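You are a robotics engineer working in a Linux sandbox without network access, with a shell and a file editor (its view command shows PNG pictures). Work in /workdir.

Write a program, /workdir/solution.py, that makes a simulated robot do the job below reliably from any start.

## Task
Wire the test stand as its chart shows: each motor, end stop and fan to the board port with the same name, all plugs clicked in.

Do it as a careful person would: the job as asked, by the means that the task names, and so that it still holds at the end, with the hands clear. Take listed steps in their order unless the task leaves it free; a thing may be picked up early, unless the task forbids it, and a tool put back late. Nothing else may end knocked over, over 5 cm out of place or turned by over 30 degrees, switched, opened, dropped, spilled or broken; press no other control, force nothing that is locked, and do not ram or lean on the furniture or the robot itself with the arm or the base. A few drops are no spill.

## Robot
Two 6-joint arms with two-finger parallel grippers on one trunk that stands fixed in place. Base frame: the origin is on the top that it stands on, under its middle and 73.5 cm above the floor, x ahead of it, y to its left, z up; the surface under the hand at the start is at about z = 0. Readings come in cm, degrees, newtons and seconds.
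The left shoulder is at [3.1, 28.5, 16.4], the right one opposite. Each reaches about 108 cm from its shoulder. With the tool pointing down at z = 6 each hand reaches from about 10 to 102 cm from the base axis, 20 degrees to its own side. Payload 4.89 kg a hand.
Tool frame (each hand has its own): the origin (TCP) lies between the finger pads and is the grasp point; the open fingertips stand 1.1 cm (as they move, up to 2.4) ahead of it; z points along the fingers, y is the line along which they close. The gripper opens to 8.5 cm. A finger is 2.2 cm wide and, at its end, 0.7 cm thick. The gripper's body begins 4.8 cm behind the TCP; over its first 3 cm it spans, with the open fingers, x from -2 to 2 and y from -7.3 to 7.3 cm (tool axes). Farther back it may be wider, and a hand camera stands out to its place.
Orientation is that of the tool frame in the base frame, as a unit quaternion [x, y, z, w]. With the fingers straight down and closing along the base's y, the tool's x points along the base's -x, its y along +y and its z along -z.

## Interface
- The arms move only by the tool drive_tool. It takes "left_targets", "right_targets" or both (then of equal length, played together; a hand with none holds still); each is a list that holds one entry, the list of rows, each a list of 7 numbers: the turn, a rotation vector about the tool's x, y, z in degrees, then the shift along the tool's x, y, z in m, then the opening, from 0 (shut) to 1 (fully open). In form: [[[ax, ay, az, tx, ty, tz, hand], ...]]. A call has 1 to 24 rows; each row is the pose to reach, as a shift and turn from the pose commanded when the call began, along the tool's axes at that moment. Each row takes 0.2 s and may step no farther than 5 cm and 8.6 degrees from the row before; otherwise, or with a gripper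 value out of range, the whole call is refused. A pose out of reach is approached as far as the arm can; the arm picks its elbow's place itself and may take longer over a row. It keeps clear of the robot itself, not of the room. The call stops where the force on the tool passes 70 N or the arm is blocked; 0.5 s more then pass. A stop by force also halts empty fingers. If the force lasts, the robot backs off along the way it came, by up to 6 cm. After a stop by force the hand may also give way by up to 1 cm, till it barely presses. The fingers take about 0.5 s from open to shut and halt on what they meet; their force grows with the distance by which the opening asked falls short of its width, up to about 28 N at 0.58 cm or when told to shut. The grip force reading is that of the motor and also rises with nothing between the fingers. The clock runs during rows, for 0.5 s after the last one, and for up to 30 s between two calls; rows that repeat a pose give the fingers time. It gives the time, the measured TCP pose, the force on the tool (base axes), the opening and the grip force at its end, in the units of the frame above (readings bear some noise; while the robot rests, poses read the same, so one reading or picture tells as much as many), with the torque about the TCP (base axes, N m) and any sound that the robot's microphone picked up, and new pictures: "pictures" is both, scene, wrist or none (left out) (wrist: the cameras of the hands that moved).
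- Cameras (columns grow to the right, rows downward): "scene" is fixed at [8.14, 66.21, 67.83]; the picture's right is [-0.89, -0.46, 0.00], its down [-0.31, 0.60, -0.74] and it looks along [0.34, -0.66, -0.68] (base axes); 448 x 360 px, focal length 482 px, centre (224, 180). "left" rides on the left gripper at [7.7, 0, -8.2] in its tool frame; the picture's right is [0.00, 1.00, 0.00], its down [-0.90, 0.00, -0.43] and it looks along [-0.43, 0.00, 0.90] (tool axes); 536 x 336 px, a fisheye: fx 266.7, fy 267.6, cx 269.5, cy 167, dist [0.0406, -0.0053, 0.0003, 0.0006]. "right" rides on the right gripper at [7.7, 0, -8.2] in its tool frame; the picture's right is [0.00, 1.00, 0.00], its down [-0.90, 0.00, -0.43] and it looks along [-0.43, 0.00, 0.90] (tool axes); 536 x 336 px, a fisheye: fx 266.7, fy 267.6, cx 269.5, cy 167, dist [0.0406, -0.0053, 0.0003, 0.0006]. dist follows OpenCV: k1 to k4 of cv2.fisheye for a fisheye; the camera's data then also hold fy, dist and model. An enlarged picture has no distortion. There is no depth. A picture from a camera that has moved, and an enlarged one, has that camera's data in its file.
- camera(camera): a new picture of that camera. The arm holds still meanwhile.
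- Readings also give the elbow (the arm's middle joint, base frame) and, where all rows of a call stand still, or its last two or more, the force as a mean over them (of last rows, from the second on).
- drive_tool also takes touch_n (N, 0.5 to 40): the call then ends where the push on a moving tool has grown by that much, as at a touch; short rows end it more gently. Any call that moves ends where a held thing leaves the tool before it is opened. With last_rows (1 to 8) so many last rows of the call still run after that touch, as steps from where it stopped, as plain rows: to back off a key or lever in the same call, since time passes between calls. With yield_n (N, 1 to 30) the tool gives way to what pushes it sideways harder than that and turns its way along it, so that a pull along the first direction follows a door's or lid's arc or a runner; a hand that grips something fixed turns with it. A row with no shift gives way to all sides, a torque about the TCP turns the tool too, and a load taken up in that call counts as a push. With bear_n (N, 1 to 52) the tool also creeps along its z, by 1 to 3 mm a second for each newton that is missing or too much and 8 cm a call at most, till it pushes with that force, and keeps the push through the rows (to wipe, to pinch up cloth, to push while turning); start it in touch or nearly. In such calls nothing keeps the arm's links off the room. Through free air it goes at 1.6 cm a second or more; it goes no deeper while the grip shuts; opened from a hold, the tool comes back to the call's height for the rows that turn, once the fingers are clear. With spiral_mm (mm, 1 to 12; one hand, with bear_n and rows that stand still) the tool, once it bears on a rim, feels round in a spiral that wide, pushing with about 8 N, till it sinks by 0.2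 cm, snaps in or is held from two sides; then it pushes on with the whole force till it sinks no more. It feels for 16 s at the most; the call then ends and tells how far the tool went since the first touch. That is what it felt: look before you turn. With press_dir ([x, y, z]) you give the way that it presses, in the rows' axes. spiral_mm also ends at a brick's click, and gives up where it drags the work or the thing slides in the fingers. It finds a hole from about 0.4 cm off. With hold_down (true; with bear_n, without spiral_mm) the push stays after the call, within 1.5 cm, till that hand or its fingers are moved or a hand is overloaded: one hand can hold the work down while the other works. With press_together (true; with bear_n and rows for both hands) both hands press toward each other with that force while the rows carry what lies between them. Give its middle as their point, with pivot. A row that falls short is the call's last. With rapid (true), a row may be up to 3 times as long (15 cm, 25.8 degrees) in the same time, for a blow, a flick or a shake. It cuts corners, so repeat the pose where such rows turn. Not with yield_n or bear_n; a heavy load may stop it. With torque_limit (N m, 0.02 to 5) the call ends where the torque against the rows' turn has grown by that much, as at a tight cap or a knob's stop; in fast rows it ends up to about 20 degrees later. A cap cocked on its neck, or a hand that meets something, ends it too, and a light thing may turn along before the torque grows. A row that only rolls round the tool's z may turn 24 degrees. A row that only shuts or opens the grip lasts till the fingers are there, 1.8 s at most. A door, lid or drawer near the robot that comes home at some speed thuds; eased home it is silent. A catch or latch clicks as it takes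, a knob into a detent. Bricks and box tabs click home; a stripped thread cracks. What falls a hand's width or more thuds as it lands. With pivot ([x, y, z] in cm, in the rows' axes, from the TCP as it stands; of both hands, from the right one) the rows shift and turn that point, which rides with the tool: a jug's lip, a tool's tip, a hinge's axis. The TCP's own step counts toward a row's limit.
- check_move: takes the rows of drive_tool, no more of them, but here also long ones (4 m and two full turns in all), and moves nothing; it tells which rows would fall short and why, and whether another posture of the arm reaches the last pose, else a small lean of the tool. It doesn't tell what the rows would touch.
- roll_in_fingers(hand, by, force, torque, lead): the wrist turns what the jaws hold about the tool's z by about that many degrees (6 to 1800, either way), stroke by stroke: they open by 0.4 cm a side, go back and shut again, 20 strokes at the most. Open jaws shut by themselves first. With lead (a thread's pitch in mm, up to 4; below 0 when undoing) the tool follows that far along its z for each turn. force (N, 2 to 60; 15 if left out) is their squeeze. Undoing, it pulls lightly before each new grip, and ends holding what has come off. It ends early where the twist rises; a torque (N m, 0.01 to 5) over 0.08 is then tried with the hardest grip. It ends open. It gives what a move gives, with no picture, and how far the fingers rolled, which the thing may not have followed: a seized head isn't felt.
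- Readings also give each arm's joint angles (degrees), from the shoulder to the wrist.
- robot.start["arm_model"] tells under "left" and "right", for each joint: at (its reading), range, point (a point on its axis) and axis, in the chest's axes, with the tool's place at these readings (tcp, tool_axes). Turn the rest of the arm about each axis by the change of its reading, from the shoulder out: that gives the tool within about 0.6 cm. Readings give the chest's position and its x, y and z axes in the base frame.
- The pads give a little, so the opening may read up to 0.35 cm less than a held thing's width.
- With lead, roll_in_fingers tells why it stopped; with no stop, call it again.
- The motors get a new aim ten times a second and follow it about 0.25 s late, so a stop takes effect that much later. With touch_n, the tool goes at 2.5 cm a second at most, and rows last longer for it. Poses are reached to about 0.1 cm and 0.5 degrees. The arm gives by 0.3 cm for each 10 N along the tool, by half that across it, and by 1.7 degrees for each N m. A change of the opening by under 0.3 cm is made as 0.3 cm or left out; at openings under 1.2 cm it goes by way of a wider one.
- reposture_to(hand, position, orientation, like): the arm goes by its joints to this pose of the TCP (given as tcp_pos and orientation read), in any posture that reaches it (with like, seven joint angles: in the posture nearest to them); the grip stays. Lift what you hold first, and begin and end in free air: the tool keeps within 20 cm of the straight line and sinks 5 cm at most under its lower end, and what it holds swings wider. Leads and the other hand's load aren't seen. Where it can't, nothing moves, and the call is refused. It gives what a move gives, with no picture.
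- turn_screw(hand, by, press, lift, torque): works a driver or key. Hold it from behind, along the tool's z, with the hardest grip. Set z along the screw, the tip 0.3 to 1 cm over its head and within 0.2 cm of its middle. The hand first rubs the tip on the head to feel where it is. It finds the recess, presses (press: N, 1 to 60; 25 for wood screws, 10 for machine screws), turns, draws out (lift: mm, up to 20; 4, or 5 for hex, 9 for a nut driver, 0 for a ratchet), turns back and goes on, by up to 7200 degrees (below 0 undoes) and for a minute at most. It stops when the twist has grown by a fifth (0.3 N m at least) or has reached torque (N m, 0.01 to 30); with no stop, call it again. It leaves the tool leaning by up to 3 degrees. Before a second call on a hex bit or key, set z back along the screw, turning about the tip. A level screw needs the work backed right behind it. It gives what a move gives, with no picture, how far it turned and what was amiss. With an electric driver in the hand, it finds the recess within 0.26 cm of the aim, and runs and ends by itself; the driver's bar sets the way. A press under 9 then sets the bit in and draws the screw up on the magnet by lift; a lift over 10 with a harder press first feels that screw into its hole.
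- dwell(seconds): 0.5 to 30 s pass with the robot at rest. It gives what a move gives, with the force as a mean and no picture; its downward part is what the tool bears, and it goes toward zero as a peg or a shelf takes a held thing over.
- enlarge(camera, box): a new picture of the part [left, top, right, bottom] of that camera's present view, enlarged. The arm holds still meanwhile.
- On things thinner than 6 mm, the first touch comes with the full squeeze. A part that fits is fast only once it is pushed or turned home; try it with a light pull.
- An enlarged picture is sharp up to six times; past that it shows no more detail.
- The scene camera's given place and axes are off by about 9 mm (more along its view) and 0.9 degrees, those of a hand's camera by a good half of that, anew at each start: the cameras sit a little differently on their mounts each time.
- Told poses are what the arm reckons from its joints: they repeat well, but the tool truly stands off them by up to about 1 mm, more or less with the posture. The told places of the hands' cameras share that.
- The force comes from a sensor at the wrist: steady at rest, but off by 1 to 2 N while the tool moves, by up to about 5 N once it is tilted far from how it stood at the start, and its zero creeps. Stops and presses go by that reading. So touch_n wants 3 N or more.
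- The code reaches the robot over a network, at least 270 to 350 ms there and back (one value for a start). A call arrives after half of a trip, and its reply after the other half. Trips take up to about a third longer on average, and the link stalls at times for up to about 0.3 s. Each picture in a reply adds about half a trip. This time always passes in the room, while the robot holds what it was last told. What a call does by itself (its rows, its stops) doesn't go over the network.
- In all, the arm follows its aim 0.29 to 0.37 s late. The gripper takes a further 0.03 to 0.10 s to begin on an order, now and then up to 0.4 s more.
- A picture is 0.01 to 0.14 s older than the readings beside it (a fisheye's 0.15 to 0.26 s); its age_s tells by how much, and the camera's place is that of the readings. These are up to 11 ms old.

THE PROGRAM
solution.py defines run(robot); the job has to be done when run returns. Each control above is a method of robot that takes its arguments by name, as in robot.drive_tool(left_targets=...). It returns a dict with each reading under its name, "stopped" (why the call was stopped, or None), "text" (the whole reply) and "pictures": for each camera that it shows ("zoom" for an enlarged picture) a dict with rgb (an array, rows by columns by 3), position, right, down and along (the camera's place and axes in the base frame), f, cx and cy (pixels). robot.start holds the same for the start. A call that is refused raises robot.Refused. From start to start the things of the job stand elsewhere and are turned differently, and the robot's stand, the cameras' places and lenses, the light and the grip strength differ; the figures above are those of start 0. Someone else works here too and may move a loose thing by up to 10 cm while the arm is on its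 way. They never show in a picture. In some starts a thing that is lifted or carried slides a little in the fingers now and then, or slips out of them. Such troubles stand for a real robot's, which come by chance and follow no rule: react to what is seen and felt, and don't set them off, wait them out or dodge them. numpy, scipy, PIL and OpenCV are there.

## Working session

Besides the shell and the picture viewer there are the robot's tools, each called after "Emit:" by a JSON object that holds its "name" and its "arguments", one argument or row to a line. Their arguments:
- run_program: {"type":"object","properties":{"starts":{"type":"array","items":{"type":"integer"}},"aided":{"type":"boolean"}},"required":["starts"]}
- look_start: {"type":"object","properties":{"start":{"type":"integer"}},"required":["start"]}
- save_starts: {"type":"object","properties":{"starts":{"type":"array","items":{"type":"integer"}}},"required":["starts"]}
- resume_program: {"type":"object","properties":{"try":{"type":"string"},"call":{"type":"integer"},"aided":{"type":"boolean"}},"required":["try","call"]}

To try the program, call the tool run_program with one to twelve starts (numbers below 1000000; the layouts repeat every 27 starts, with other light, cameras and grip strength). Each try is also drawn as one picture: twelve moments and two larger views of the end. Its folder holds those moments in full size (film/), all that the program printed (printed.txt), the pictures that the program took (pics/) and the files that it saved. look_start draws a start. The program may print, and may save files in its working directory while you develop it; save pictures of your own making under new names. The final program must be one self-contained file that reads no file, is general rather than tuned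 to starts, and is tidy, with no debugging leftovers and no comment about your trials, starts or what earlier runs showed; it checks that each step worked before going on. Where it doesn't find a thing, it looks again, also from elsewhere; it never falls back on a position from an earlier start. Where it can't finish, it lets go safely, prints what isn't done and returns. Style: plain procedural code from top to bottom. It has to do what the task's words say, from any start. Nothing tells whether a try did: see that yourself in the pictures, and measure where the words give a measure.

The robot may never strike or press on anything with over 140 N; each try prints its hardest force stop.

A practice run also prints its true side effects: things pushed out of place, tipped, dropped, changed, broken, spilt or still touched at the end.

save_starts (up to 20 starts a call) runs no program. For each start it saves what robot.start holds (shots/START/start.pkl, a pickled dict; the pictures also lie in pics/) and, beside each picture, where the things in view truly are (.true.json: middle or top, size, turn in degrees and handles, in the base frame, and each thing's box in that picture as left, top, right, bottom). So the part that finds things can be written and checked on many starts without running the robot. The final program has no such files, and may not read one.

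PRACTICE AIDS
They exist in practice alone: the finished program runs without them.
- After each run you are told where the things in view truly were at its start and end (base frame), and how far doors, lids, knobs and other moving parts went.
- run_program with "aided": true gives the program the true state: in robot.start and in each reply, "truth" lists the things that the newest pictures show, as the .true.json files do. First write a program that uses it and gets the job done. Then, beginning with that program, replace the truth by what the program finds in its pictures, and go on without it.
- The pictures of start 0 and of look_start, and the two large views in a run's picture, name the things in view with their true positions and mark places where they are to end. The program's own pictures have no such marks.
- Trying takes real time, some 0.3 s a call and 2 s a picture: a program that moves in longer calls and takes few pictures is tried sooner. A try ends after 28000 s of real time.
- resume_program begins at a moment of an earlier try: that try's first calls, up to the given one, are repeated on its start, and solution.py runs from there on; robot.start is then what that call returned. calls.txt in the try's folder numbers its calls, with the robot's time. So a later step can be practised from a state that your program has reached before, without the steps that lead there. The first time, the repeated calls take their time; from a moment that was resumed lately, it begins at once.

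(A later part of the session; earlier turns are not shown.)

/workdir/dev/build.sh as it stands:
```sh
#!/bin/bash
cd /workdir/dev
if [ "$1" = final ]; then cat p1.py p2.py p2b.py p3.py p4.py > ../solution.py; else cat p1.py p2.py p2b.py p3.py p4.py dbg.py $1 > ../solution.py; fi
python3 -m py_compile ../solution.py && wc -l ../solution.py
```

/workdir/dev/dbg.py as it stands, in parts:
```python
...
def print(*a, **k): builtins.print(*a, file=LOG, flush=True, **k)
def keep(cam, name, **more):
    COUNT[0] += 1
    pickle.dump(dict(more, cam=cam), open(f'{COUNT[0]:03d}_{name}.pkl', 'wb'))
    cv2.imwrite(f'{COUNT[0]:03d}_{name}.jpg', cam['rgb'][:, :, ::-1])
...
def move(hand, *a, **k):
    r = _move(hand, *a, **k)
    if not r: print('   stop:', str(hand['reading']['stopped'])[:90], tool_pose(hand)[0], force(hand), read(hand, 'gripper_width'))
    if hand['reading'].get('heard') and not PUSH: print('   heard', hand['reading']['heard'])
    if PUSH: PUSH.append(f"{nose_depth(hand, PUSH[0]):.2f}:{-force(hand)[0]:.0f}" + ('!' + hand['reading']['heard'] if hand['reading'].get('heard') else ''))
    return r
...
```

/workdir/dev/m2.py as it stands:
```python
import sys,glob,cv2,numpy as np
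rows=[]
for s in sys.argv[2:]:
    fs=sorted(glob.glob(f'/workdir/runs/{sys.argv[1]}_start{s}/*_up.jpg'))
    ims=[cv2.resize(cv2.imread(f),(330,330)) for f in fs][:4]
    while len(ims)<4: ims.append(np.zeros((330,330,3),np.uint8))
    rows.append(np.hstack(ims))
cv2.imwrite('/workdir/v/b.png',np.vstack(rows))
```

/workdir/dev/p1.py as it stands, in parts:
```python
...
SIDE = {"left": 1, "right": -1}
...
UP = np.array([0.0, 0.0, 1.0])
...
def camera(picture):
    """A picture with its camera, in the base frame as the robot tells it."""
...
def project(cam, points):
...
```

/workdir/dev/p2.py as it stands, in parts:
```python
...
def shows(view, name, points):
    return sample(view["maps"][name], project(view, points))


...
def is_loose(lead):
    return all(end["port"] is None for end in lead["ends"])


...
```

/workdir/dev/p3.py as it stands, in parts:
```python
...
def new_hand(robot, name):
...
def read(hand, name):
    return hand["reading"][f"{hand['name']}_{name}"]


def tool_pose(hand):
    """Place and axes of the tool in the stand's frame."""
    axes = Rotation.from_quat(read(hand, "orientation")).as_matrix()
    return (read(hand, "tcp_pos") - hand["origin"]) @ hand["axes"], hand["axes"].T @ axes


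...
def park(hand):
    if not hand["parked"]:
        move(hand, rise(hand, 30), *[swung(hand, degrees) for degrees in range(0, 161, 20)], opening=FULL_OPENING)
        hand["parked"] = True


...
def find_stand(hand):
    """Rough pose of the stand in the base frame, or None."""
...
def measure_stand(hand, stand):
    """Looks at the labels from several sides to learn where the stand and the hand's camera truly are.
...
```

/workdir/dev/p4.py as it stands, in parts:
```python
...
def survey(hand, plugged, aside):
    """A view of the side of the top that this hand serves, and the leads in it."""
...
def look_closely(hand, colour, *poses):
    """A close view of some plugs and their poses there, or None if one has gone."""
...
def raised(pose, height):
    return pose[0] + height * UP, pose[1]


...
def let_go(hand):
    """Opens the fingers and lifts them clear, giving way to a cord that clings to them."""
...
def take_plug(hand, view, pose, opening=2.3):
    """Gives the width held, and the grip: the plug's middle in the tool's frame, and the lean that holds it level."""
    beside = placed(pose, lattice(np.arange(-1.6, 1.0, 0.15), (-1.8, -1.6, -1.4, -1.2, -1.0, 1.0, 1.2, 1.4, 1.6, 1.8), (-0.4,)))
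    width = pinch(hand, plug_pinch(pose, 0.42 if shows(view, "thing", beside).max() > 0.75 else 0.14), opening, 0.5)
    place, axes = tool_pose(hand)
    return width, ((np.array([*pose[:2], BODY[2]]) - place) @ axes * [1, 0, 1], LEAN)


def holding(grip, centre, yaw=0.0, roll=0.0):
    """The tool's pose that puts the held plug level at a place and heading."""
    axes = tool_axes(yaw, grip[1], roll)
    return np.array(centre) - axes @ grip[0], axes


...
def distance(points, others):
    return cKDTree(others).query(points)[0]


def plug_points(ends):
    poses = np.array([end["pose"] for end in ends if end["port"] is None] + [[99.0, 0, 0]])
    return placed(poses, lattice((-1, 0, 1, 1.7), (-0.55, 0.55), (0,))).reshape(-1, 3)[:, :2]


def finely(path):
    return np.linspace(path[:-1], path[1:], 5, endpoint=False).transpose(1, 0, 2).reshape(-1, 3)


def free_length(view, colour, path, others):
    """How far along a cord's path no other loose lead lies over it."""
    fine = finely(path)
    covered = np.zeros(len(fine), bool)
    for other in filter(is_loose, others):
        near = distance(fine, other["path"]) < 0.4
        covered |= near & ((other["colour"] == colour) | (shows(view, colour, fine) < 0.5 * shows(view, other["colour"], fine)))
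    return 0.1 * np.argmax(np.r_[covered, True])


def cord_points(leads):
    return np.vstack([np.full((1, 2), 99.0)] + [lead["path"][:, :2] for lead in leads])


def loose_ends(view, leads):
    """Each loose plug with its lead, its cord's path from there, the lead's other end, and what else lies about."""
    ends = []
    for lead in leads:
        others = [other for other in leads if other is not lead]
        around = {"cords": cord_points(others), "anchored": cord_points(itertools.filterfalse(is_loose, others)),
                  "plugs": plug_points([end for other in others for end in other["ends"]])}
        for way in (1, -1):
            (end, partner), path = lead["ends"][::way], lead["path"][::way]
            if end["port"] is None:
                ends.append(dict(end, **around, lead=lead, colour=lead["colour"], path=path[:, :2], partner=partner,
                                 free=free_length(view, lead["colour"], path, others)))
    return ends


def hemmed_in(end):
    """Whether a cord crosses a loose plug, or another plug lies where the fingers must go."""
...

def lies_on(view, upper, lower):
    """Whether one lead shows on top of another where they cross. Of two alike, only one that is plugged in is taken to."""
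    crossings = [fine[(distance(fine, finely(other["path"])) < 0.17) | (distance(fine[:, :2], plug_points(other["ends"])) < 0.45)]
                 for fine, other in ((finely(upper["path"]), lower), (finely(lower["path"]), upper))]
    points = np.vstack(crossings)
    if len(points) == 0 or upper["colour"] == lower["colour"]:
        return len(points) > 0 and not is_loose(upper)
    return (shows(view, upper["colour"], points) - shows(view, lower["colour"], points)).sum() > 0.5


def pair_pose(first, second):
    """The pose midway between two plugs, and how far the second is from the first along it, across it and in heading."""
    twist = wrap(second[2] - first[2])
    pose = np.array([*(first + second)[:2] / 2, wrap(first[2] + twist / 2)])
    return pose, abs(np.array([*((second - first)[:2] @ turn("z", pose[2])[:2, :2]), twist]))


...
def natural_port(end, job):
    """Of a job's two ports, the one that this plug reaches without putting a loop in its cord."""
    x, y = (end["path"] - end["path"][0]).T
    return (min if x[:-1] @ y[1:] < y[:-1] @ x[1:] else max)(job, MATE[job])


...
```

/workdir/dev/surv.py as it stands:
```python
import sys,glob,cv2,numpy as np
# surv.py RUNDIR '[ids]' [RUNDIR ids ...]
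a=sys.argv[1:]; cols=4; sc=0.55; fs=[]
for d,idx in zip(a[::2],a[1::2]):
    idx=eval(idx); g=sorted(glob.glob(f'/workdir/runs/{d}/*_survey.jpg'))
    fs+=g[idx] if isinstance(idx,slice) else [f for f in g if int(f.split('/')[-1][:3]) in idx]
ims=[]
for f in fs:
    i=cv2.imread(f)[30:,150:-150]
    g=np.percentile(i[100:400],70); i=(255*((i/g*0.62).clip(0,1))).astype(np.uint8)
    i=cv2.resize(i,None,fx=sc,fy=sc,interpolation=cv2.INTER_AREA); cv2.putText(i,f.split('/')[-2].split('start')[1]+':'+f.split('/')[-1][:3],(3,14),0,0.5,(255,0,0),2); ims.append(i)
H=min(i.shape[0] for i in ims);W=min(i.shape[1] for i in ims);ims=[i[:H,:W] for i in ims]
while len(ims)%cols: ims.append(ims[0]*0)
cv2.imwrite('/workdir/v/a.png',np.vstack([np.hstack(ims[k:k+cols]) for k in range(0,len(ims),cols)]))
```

View /workdir/v/a.png

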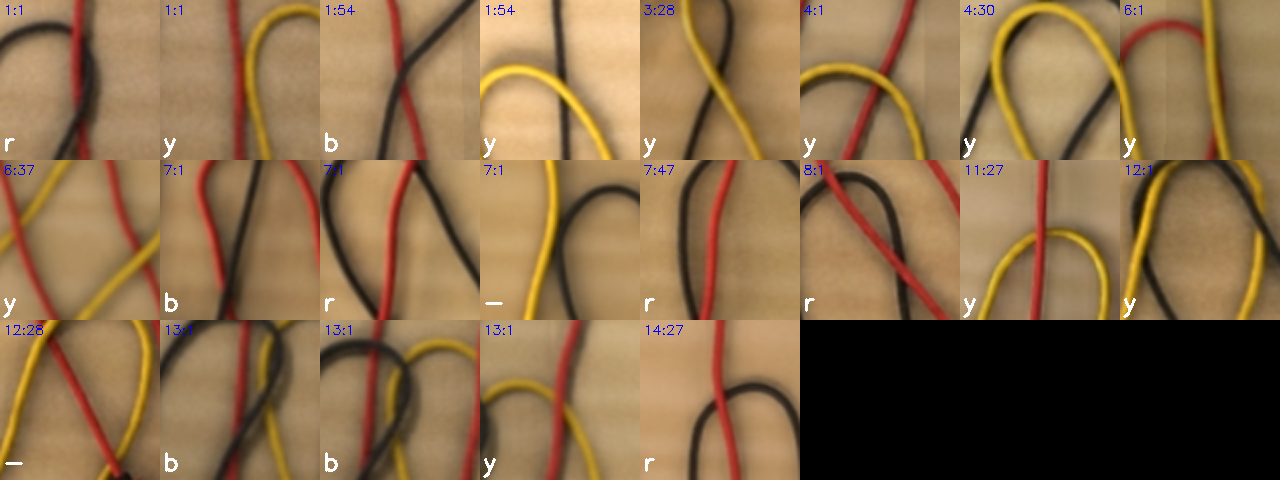

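```bash
cd /workdir
cd dev; python3 - <<'E'
s=open('p4.py').read()
a,b=s.index('def free_length('),s.index('def cord_points(')
s=s[:a]+'''def covered(view, lead, other):
    """For each millimetre along a lead's cord, whether another lead lies over it there; of two alike, whether they meet."""
    fine = finely(lead["path"])
    apart = np.minimum(distance(fine, finely(other["path"])), distance(fine[:, :2], plug_points(other["ends"])) - 0.3)
    if other["colour"] == lead["colour"]:
        return apart < 0.3
    own, others = (shows(view, which["colour"], fine) for which in (lead, other))
    return (apart < 0.4) & (own < 0.5 * others) & (others > 0.35)


'''+s[b:]
s=s.replace('''        for way in (1, -1):
            (end, partner), path = lead["ends"][::way], lead["path"][::way]
''','''        under = np.any([covered(view, lead, other) & is_loose(other) for other in others] + [finely(lead["path"])[:, 2] < 0], 0)
        for way in (1, -1):
            (end, partner), path = lead["ends"][::way], lead["path"][::way]
''').replace('''free=free_length(view, lead["colour"], path, others)))''','''free=0.1 * np.argmax(np.r_[under[::way], True])))''')
a,b=s.index('def lies_on('),s.index('def pair_pose(')
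s=s[:a]+'''def lies_on(view, upper, lower):
    """Whether one lead lies over another anywhere. Of two alike, only one that is plugged in is taken to."""
    return covered(view, lower, upper).any() and (upper["colour"] != lower["colour"] or not is_loose(upper))


'''+s[b:]
open('p4.py','w').write(s)
E
OMP_NUM_THREADS=1 python3 t18.py $(cat firsts17.txt)
cat > x4.py <<'E'

def snap(hand, name):
    cam = camera(hand['robot'].start['pictures']['scene'])
    place = tool_pose(hand)[0]
    p = project(cam, hand['origin'] + hand['axes'] @ (place * [1, 1, 0.45] - [4, 0, 0]))
    c = np.clip(p, 110, [338, 250])
    keep(camera(hand['robot'].enlarge(camera='scene', box=[int(v) for v in (c[0]-110, c[1]-110, c[0]+110, c[1]+110)])['pictures']['zoom']), name)
def run(robot):
    try:
        left, hand = [new_hand(robot, name) for name in SIDE]
        park(left)
        measure_stand(hand, find_stand(hand))
        for n in range(2):
            view, leads = survey(hand, set(), 0)
            mine = [l for l in leads if l['path'][:, 1].mean() > 0]
            ends = loose_ends(view, leads)
            woven = [l for l in mine if any(o is not l and covered(view, l, o).any() and covered(view, o, l).any() for o in leads)]
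            print('   woven', [l['colour'] for l in woven])
            pool = woven or [l for l in mine if any(o is not l and covered(view, l, o).any() for o in leads)] or mine
            end = max([e for e in ends if any(e['lead'] is l for l in pool) and not hemmed_in(e)], key=lambda e: e['free'])
            print('   peel', end['colour'], end['pose'], end['free'])
            width, grip = take_plug(hand, *look_closely(hand, end['colour'], end['pose']))
            s = 1 if natural_port(end, 1.6) > 5 else -1
            over = end['path'][min(int(end['free'] * 2), 50)]
            up = np.array([*(0.5 * over + 0.5 * end['pose'][:2]), 0]) + [4, 0, 0]
            move(hand, raised(hand['aim'], 4), holding(grip, up + 20 * UP), touch_n=5)
            snap(hand, 'up')
            move(hand, holding(grip, up + 33 * UP), touch_n=5)
            snap(hand, 'up')
            y = end['path'][:, 1].mean()
            move(hand, holding(grip, [-10, y, 33]))
            move(hand, holding(grip, [-10, y, 20]), holding(grip, [-7, y + 7 * s, 6]), holding(grip, [-5, y + 8 * s, 0.8]), touch_n=5)
            let_go(hand)
        survey(hand, set(), 0)
    except Exception: print(traceback.format_exc())
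E
./build.sh x4.py
```

```text
1495 ../solution.py
```

View /workdir/v/a.png

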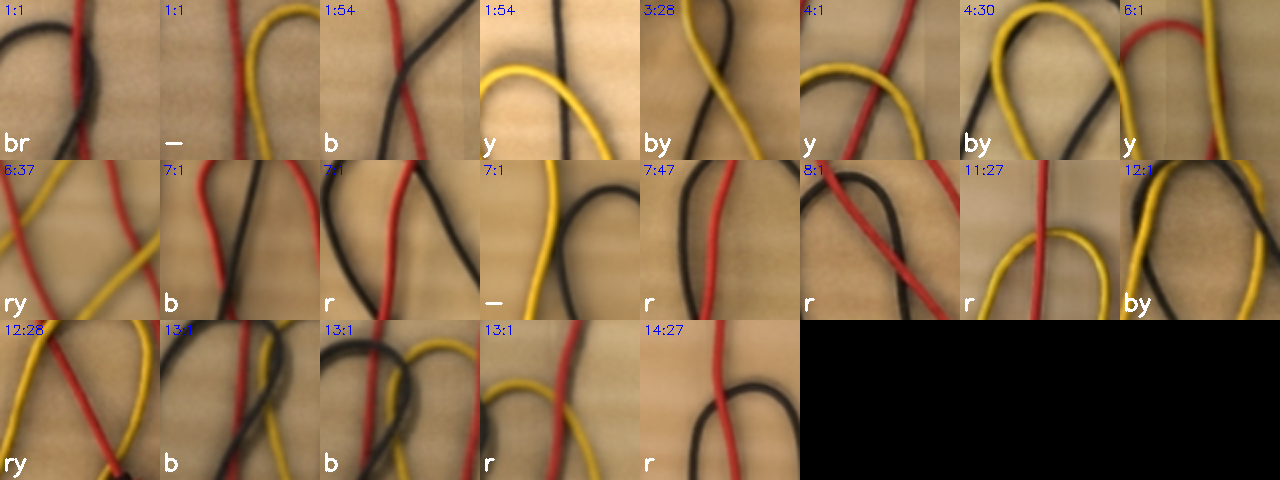

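Emit:
{"name": "run_program", "arguments": {
  "starts": [1,6,12,13]
}}

```text
start 1: the program ran to its end; ended at 153 s after 61 calls; force stops 0; side effects: none; picture: runs/019_start1/film.png
truly, at the start (base frame, cm): red fan lead middle [20.9, 10.3, 0.4]; red lead plug middle [30.3, 12.7, 0.6], turned -85.0 degrees; red lead plug middle [30.4, 8.9, 0.6], turned -86.0 degrees; yellow end stop lead middle [20.0, -26.3, 0.3]; yellow lead plug middle [28.1, -21.8, 0.6], turned -75.0 degrees; yellow lead plug middle [29.8, -25.2, 0.6], turned -75.0 degrees; black motor lead middle [25.0, 4.8, 0.3]; black lead plug middle [34.3, 3.4, 0.6], turned -109.0 degrees; black lead plug middle [33.4, -0.1, 0.6], turned -109.0 degrees; black motor lead middle [28.1, 30.2, 0.2]; black lead plug middle [37.4, 32.8, 0.6], turned -86.0 degrees; black lead plug middle [37.7, 29.0, 0.6], turned -86.0 degrees; black motor lead middle [28.0, -3.2, 0.2]; black lead plug middle [37.5, -4.4, 0.6], turned -108.0 degrees; black lead plug middle [36.3, -8.0, 0.6], turned -108.0 degrees; black motor lead middle [13.0, -24.5, 0.2]
truly, at the end (base frame, cm): red fan lead middle [20.7, 9.4, 0.2]; red lead plug middle [30.3, 12.7, 0.6], turned -81.0 degrees; red lead plug middle [30.0, 6.1, 0.6], turned -95.0 degrees; yellow end stop lead middle [20.0, -26.3, 0.3]; yellow lead plug middle [28.1, -21.8, 0.6], turned -75.0 degrees; yellow lead plug middle [29.8, -25.2, 0.6], turned -75.0 degrees; black motor lead middle [26.5, -3.9, 2.4]; black lead plug middle [25.7, 5.6, 1.7], turned 24.0 degrees; black lead plug middle [38.2, -2.3, 1.0], turned -62.0 degrees; black motor lead middle [27.4, 36.0, 0.8]; black lead plug middle [38.8, 38.2, 0.8], turned -91.0 degrees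; black lead plug middle [32.1, 26.3, 0.6], turned -137.0 degrees; black motor lead middle [28.0, -3.2, 0.2]; black lead plug middle [37.5, -4.4, 0.6], turned -108.0 degrees; black lead plug middle [36.3, -8.0, 0.6], turned -108.0 degrees; black motor lead middle [13.0, -24.5, 0.2]

start 6: the program ran to its end; ended at 154 s after 61 calls; force stops 0; side effects: none; picture: runs/019_start6/film.png
truly, at the start (base frame, cm): red fan lead middle [30.0, 14.1, 0.2]; red lead plug middle [39.5, 15.4, 0.6], turned -94.0 degrees; red lead plug middle [39.3, 11.6, 0.6], turned -93.0 degrees; yellow end stop lead middle [25.1, -17.6, 0.4]; yellow lead plug middle [33.9, -21.9, 0.6], turned -128.0 degrees; yellow lead plug middle [31.2, -24.8, 0.6], turned -123.0 degrees; black motor lead middle [24.8, -0.5, 0.4]; black lead plug middle [33.6, 4.2, 0.6], turned -70.0 degrees; black lead plug middle [33.9, 0.6, 0.6], turned -72.0 degrees; black motor lead middle [21.1, 26.4, 0.2]; black lead plug middle [30.7, 25.5, 0.6], turned -106.0 degrees; black lead plug middle [29.6, 21.9, 0.6], turned -106.0 degrees; black motor lead middle [25.7, -5.9, 0.3]; black lead plug middle [35.0, -4.9, 0.6], turned -96.0 degrees; black lead plug middle [35.1, -8.7, 0.6], turned -96.0 degrees; black motor lead middle [25.7, -32.3, 0.2]
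truly, at the end (base frame, cm): red fan lead middle [30.0, 14.1, 0.2]; red lead plug middle [39.5, 15.4, 0.6], turned -95.0 degrees; red lead plug middle [39.3, 11.6, 0.6], turned -93.0 degrees; yellow end stop lead middle [25.1, -17.6, 0.4]; yellow lead plug middle [33.9, -21.9, 0.6], turned -128.0 degrees; yellow lead plug middle [31.2, -24.8, 0.6], turned -123.0 degrees; black motor lead middle [26.6, 13.2, 0.9]; black lead plug middle [38.1, 14.2, 1.9], turned -104.0 degrees; black lead plug middle [30.2, 3.0, 0.6], turned -137.0 degrees; black motor lead middle [21.1, 26.4, 0.2]; black lead plug middle [30.7, 25.5, 0.6], turned -106.0 degrees; black lead plug middle [29.6, 21.9, 0.6], turned -106.0 degrees; black motor lead middle [26.8, -2.7, 0.2]; black lead plug middle [36.3, -2.3, 0.6], turned -106.0 degrees; black lead plug middle [35.2, -8.7, 0.6], turned -115.0 degrees; black motor lead middle [25.7, -32.3, 0.2]

start 12: the program ran to its end; ended at 146 s after 66 calls; force stops 0; side effects: none; picture: runs/019_start12/film.png
truly, at the start (base frame, cm): red fan lead middle [26.8, 20.1, 0.2]; red lead plug middle [36.4, 21.4, 0.6], turned -94.0 degrees; red lead plug middle [36.1, 17.6, 0.6], turned -94.0 degrees; yellow end stop lead middle [29.6, -8.2, 0.3]; yellow lead plug middle [39.0, -10.2, 0.6], turned -113.0 degrees; yellow lead plug middle [37.4, -13.6, 0.6], turned -113.0 degrees; black motor lead middle [20.5, 12.6, 0.2]; black lead plug middle [30.0, 13.8, 0.6], turned -94.0 degrees; black lead plug middle [29.8, 10.0, 0.6], turned -94.0 degrees; black motor lead middle [26.9, 34.8, 0.4]; black lead plug middle [34.2, 40.9, 0.6], turned -67.0 degrees; black lead plug middle [36.5, 37.0, 0.6], turned -65.0 degrees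; black motor lead middle [29.9, 6.2, 0.2]; black lead plug middle [37.1, 12.6, 0.6], turned -62.0 degrees; black lead plug middle [38.9, 9.3, 0.6], turned -62.0 degrees; black motor lead middle [24.9, -26.6, 0.2]
truly, at the end (base frame, cm): red fan lead middle [26.8, 20.1, 0.2]; red lead plug middle [36.4, 21.4, 0.6], turned -94.0 degrees; red lead plug middle [36.1, 17.6, 0.6], turned -94.0 degrees; yellow end stop lead middle [29.6, -8.2, 0.3]; yellow lead plug middle [39.0, -10.2, 0.6], turned -113.0 degrees; yellow lead plug middle [37.4, -13.6, 0.6], turned -113.0 degrees; black motor lead middle [20.5, 12.6, 0.2]; black lead plug middle [30.0, 13.8, 0.6], turned -94.0 degrees; black lead plug middle [29.8, 10.0, 0.6], turned -94.0 degrees; black motor lead middle [29.5, 42.1, 0.5]; black lead plug middle [38.6, 46.7, 0.8], turned -84.0 degrees; black lead plug middle [38.8, 36.7, 0.6], turned -104.0 degrees; black motor lead middle [29.9, 6.2, 0.2]; black lead plug middle [37.1, 12.6, 0.6], turned -62.0 degrees; black lead plug middle [38.9, 9.3, 0.6], turned -62.0 degrees; black motor lead middle [24.9, -26.6, 0.2]

start 13: the program ran to its end; ended at 92 s after 40 calls; force stops 0; side effects: none; picture: runs/019_start13/film.png
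truly, at the start (base frame, cm): red fan lead middle [21.2, 7.0, 0.3]; red lead plug middle [30.8, 7.8, 0.6], turned -96.0 degrees; red lead plug middle [30.3, 4.0, 0.6], turned -95.0 degrees; yellow end stop lead middle [22.7, -24.3, 0.2]; yellow lead plug middle [32.2, -22.6, 0.6], turned -91.0 degrees; yellow lead plug middle [32.1, -26.4, 0.6], turned -91.0 degrees; black motor lead middle [27.1, 2.1, 0.4]; black lead plug middle [36.7, 0.0, 0.6], turned -123.0 degrees; black lead plug middle [34.6, -3.2, 0.6], turned -123.0 degrees; black motor lead middle [29.7, 23.7, 0.2]; black lead plug middle [39.1, 25.7, 0.6], turned -90.0 degrees; black lead plug middle [39.1, 21.9, 0.6], turned -90.0 degrees; black motor lead middle [29.7, -10.7, 0.2]; black lead plug middle [38.8, -8.1, 0.6], turned -84.0 degrees; black lead plug middle [39.2, -11.9, 0.6], turned -84.0 degrees; black motor lead middle [24.4, -37.5, 0.2]
truly, at the end (base frame, cm): red fan lead middle [21.9, 7.8, 0.2]; red lead plug middle [31.7, 7.2, 0.6], turned -105.0 degrees; red lead plug middle [30.3, 4.0, 0.6], turned -94.0 degrees; yellow end stop lead middle [22.7, -24.3, 0.2]; yellow lead plug middle [32.2, -22.6, 0.6], turned -91.0 degrees; yellow lead plug middle [32.1, -26.4, 0.6], turned -91.0 degrees; black motor lead middle [27.1, 2.1, 0.4]; black lead plug middle [36.7, 0.0, 0.6], turned -123.0 degrees; black lead plug middle [34.6, -3.2, 0.6], turned -123.0 degrees; black motor lead middle [29.7, 23.7, 0.2]; black lead plug middle [39.1, 25.7, 0.6], turned -90.0 degrees; black lead plug middle [39.1, 21.9, 0.6], turned -90.0 degrees; black motor lead middle [29.7, -10.7, 0.2]; black lead plug middle [38.8, -8.1, 0.6], turned -84.0 degrees; black lead plug middle [39.2, -11.9, 0.6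], turned -84.0 degrees; black motor lead middle [24.4, -37.5, 0.2]
```

```bash
cd /workdir; for s in 1 6 12 13; do echo == $s; grep -vE "^#|calib|File|\^\^" runs/019_start$s/log.txt | cut -c1-60,100-150; done; python3 dev/m2.py 019 1 6 12 13; python3 dev/surv.py 019_start1 'slice(0,3)' 019_start13 'slice(0,1)' 019_start6 'slice(0,3)' 019_start13 'slice(1,2)' 019_start12 'slice(0,3)'
```

```text
== 1
   woven ['black', 'red']
   peel black [-10.26   2.06 -21.5 ] 16.5
   pinch 1.41 z2.72
   stop: stopped in row 9 (right hand): the force on the too [-6.32 -1.01  3.92] [-0.6 -0.3  2.1] 1.41
   woven []
   peel black [-6.14 34.91  5.  ] 32.5
   pinch 1.41 z2.66
== 6
   woven ['black']
   peel black [-10.11   6.31  16.5 ] 18.1
   pinch 1.41 z2.68
   woven ['black']
   peel black [ -5.24   9.77 -13.  ] 26.8
   pinch 1.41 z2.70
   stop: stopped in row 9 (right hand): the force on the too [-6.31 16.25  3.89] [ 1.3 -0.1  1.2] 1.41
== 12
   woven ['black', 'yellow']
   peel black [-9.29 33.12 21.5 ] 19.200000000000003
   stop: None [-5.62 28.79 22.43] [-0.2 -0.1  0.5] 8.51
   pinch 1.41 z2.66
   stop: None [-11.7   27.87  23.45] [-0.2  0.4 -1.3] 1.41
   stop: None [-11.7   27.87  23.45] [-0.   0.3 -1.4] 1.41
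   woven ['black', 'yellow']
   peel black [-5.14 35.07  6.5 ] 21.200000000000003
   stop: None [-3.45 27.57 23.6 ] [-0.3 -0.3  0.2] 8.51
   pinch 1.41 z2.74
   stop: None [-8.8  31.6  25.39] [-0.2  0.3 -1. ] 1.41
   stop: None [-8.81 31.6  25.38] [-0.2  0.4 -1.3] 1.41
   stop: None [-6.97 38.6   5.59] [-0.4  0.3 -0.3] 1.41
   stop: None [-7.3  38.41  8.16] [-0.1  0.7 -0.6] 3.99
   stop: None [-7.32 38.58  7.99] [ 0.1  0.4 -0.7] 3.99
   stop: None [-7.49 38.43  9.7 ] [-0.1  0.4 -1.1] 3.99
   stop: None [-7.7  38.72  8.94] [-0.3  0.2 -0.2] 3.99
   stop: None [-7.88 38.61 10.67] [-0.3  0.2 -1. ] 3.99
   stop: None [-9.09 39.12 10.44] [-0.2  0.3 -1. ] 3.99
   stop: None [-9.2  38.99 11.59] [-0.3  0.8 -1.3] 8.47
== 13
   woven []
   peel yellow [-7.2  18.48  3.5 ] 13.600000000000001
   pinch 1.41 z2.61
   woven []
Traceback (most recent call last):
ValueError: max() iterable argument is empty
/workdir/dev/surv.py:10: RuntimeWarning: divide by zero encountered in divide
  g=np.percentile(i[100:400],70); i=(255*((i/g*0.62).clip(0,1))).astype(np.uint8)
/workdir/dev/surv.py:10: RuntimeWarning: invalid value encountered in divide
  g=np.percentile(i[100:400],70); i=(255*((i/g*0.62).clip(0,1))).astype(np.uint8)
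/workdir/dev/surv.py:10: RuntimeWarning: invalid value encountered in cast
  g=np.percentile(i[100:400],70); i=(255*((i/g*0.62).clip(0,1))).astype(np.uint8)
```

View /workdir/v/b.png

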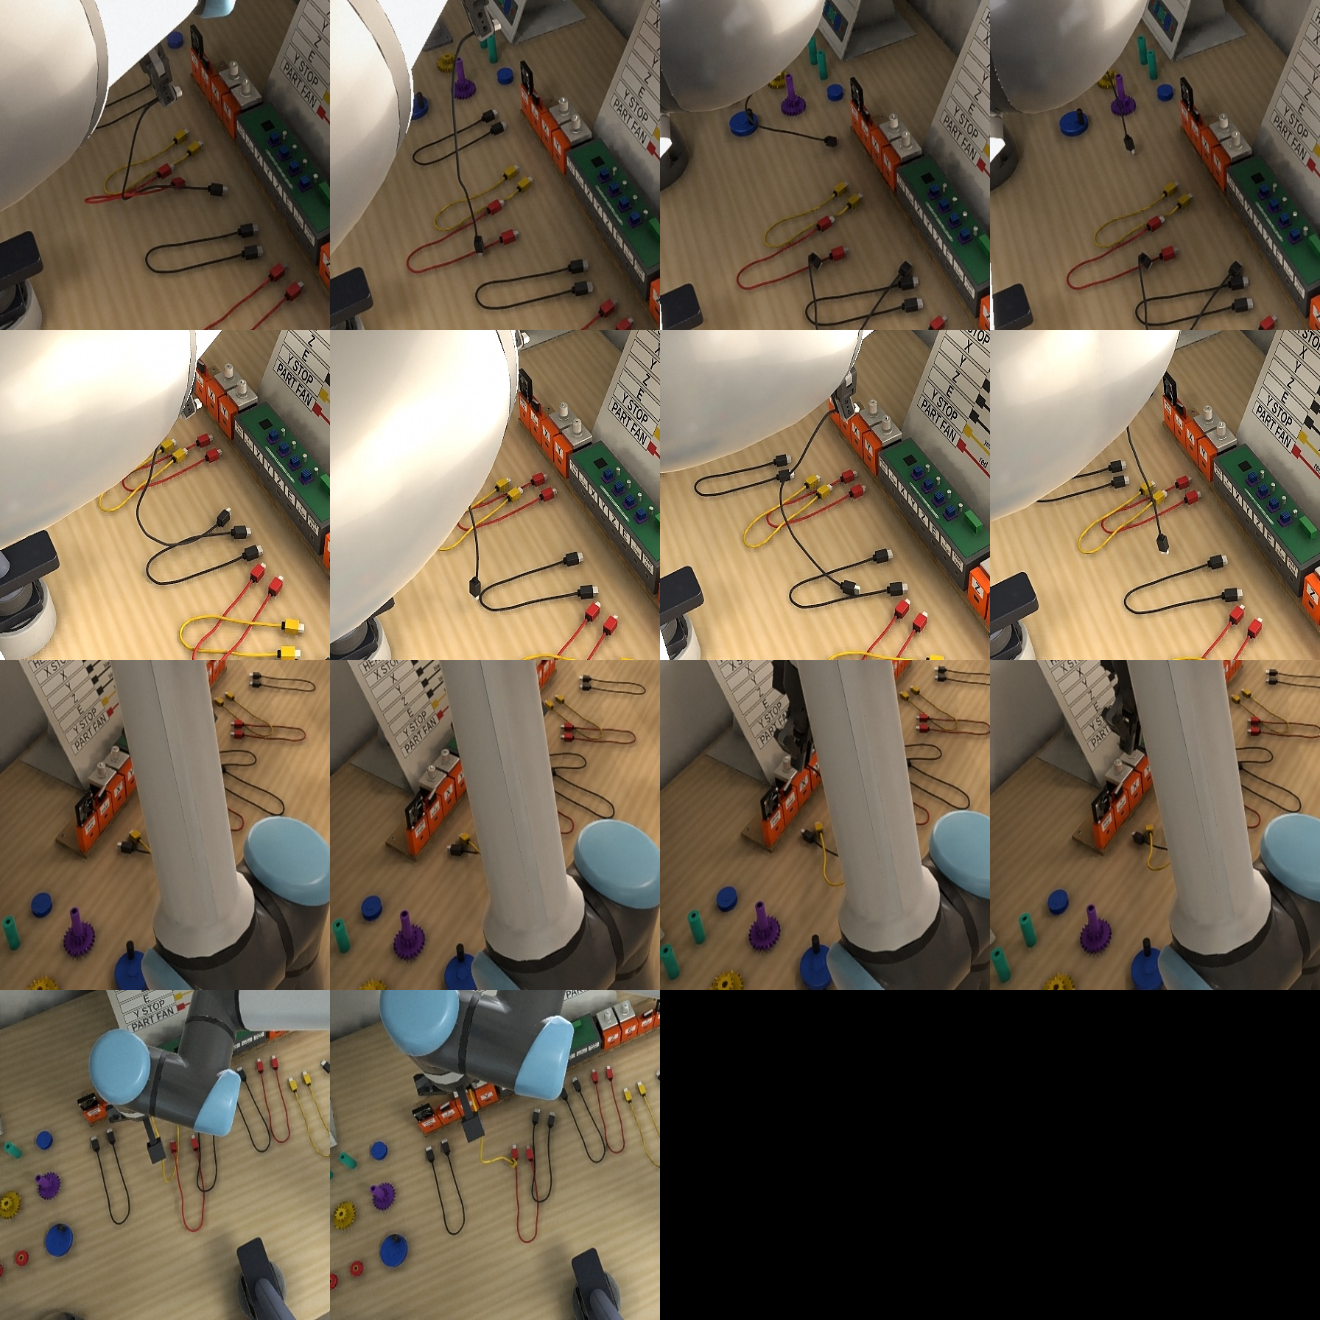

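View /workdir/v/a.png

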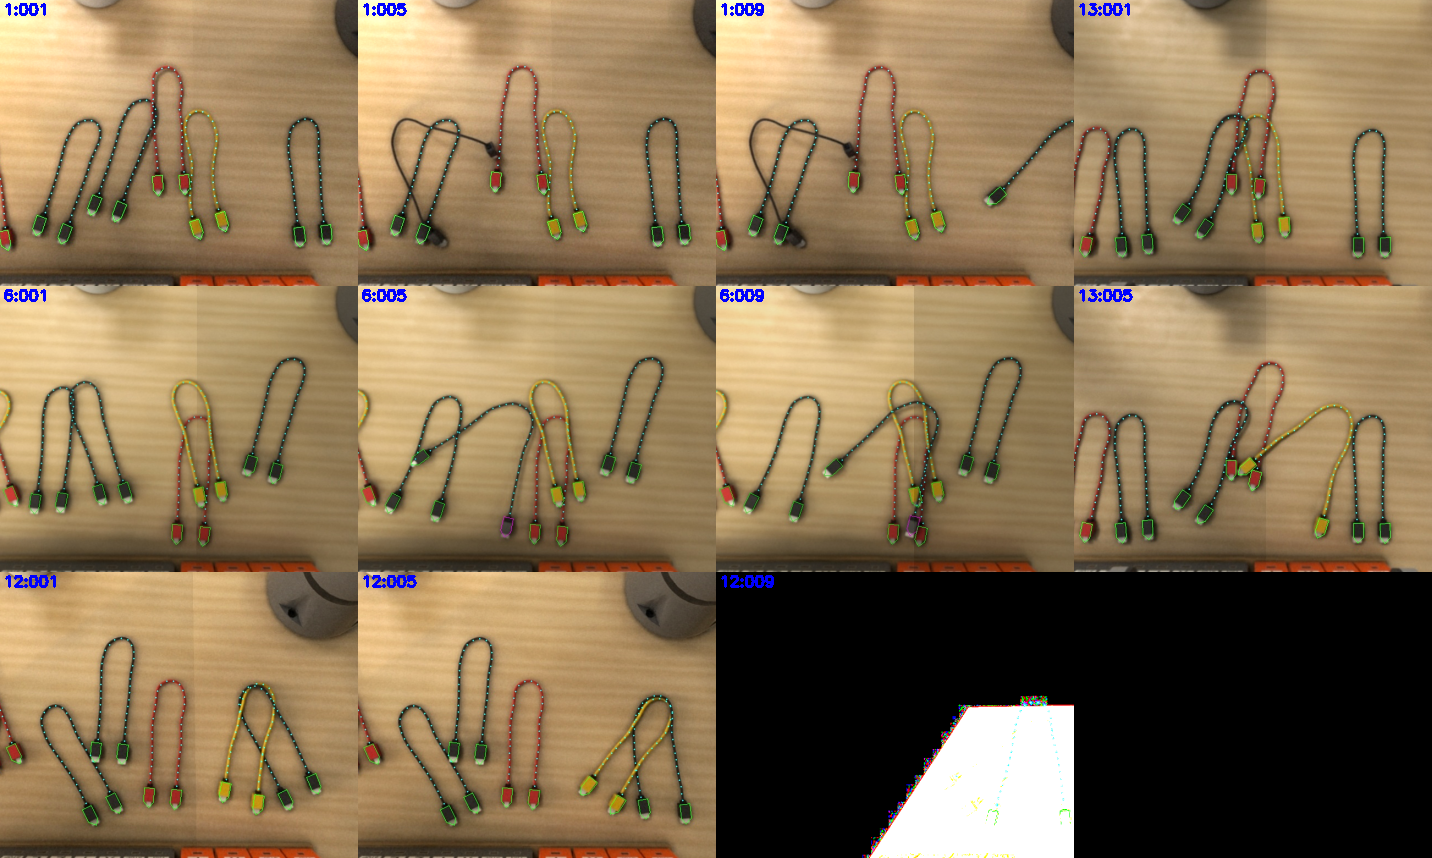

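```bash
cd /workdir; ls; ls dev; wc -l dev/p*.py dev/dbg.py; cat dev/build.sh
```

```text
__pycache__
dev
pics
runs
shots
solution.py
start0
v
base0.py
build.sh
cal009.pkl
crop.py
dbg.py
firsts.txt
firsts17.txt
geo.py
lg.py
m2.py
mont.py
p1.py
p2.py
p2_old.py
p2b.py
p3.py
p4.py
p4_015.py
p4_017.py
p4_old.py
sm.py
surv.py
t1.py
t10.py
t11.py
t12.py
t13.py
t14.py
t15.py
t16.py
t17.py
t18.py
t2.py
t3.py
t4.py
t5.py
t6.py
t7.py
t8.py
t9.py
x1.py
x2.py
x3.py
x4.py
x_ba.npy
   258 dev/p1.py
   191 dev/p2.py
   163 dev/p2_old.py
    64 dev/p2b.py
   178 dev/p3.py
   654 dev/p4.py
   329 dev/p4_015.py
   502 dev/p4_017.py
   212 dev/p4_old.py
   115 dev/dbg.py
  2666 total
#!/bin/bash
cd /workdir/dev
if [ "$1" = final ]; then cat p1.py p2.py p2b.py p3.py p4.py > ../solution.py; else cat p1.py p2.py p2b.py p3.py p4.py dbg.py $1 > ../solution.py; fi
python3 -m py_compile ../solution.py && wc -l ../solution.py
```

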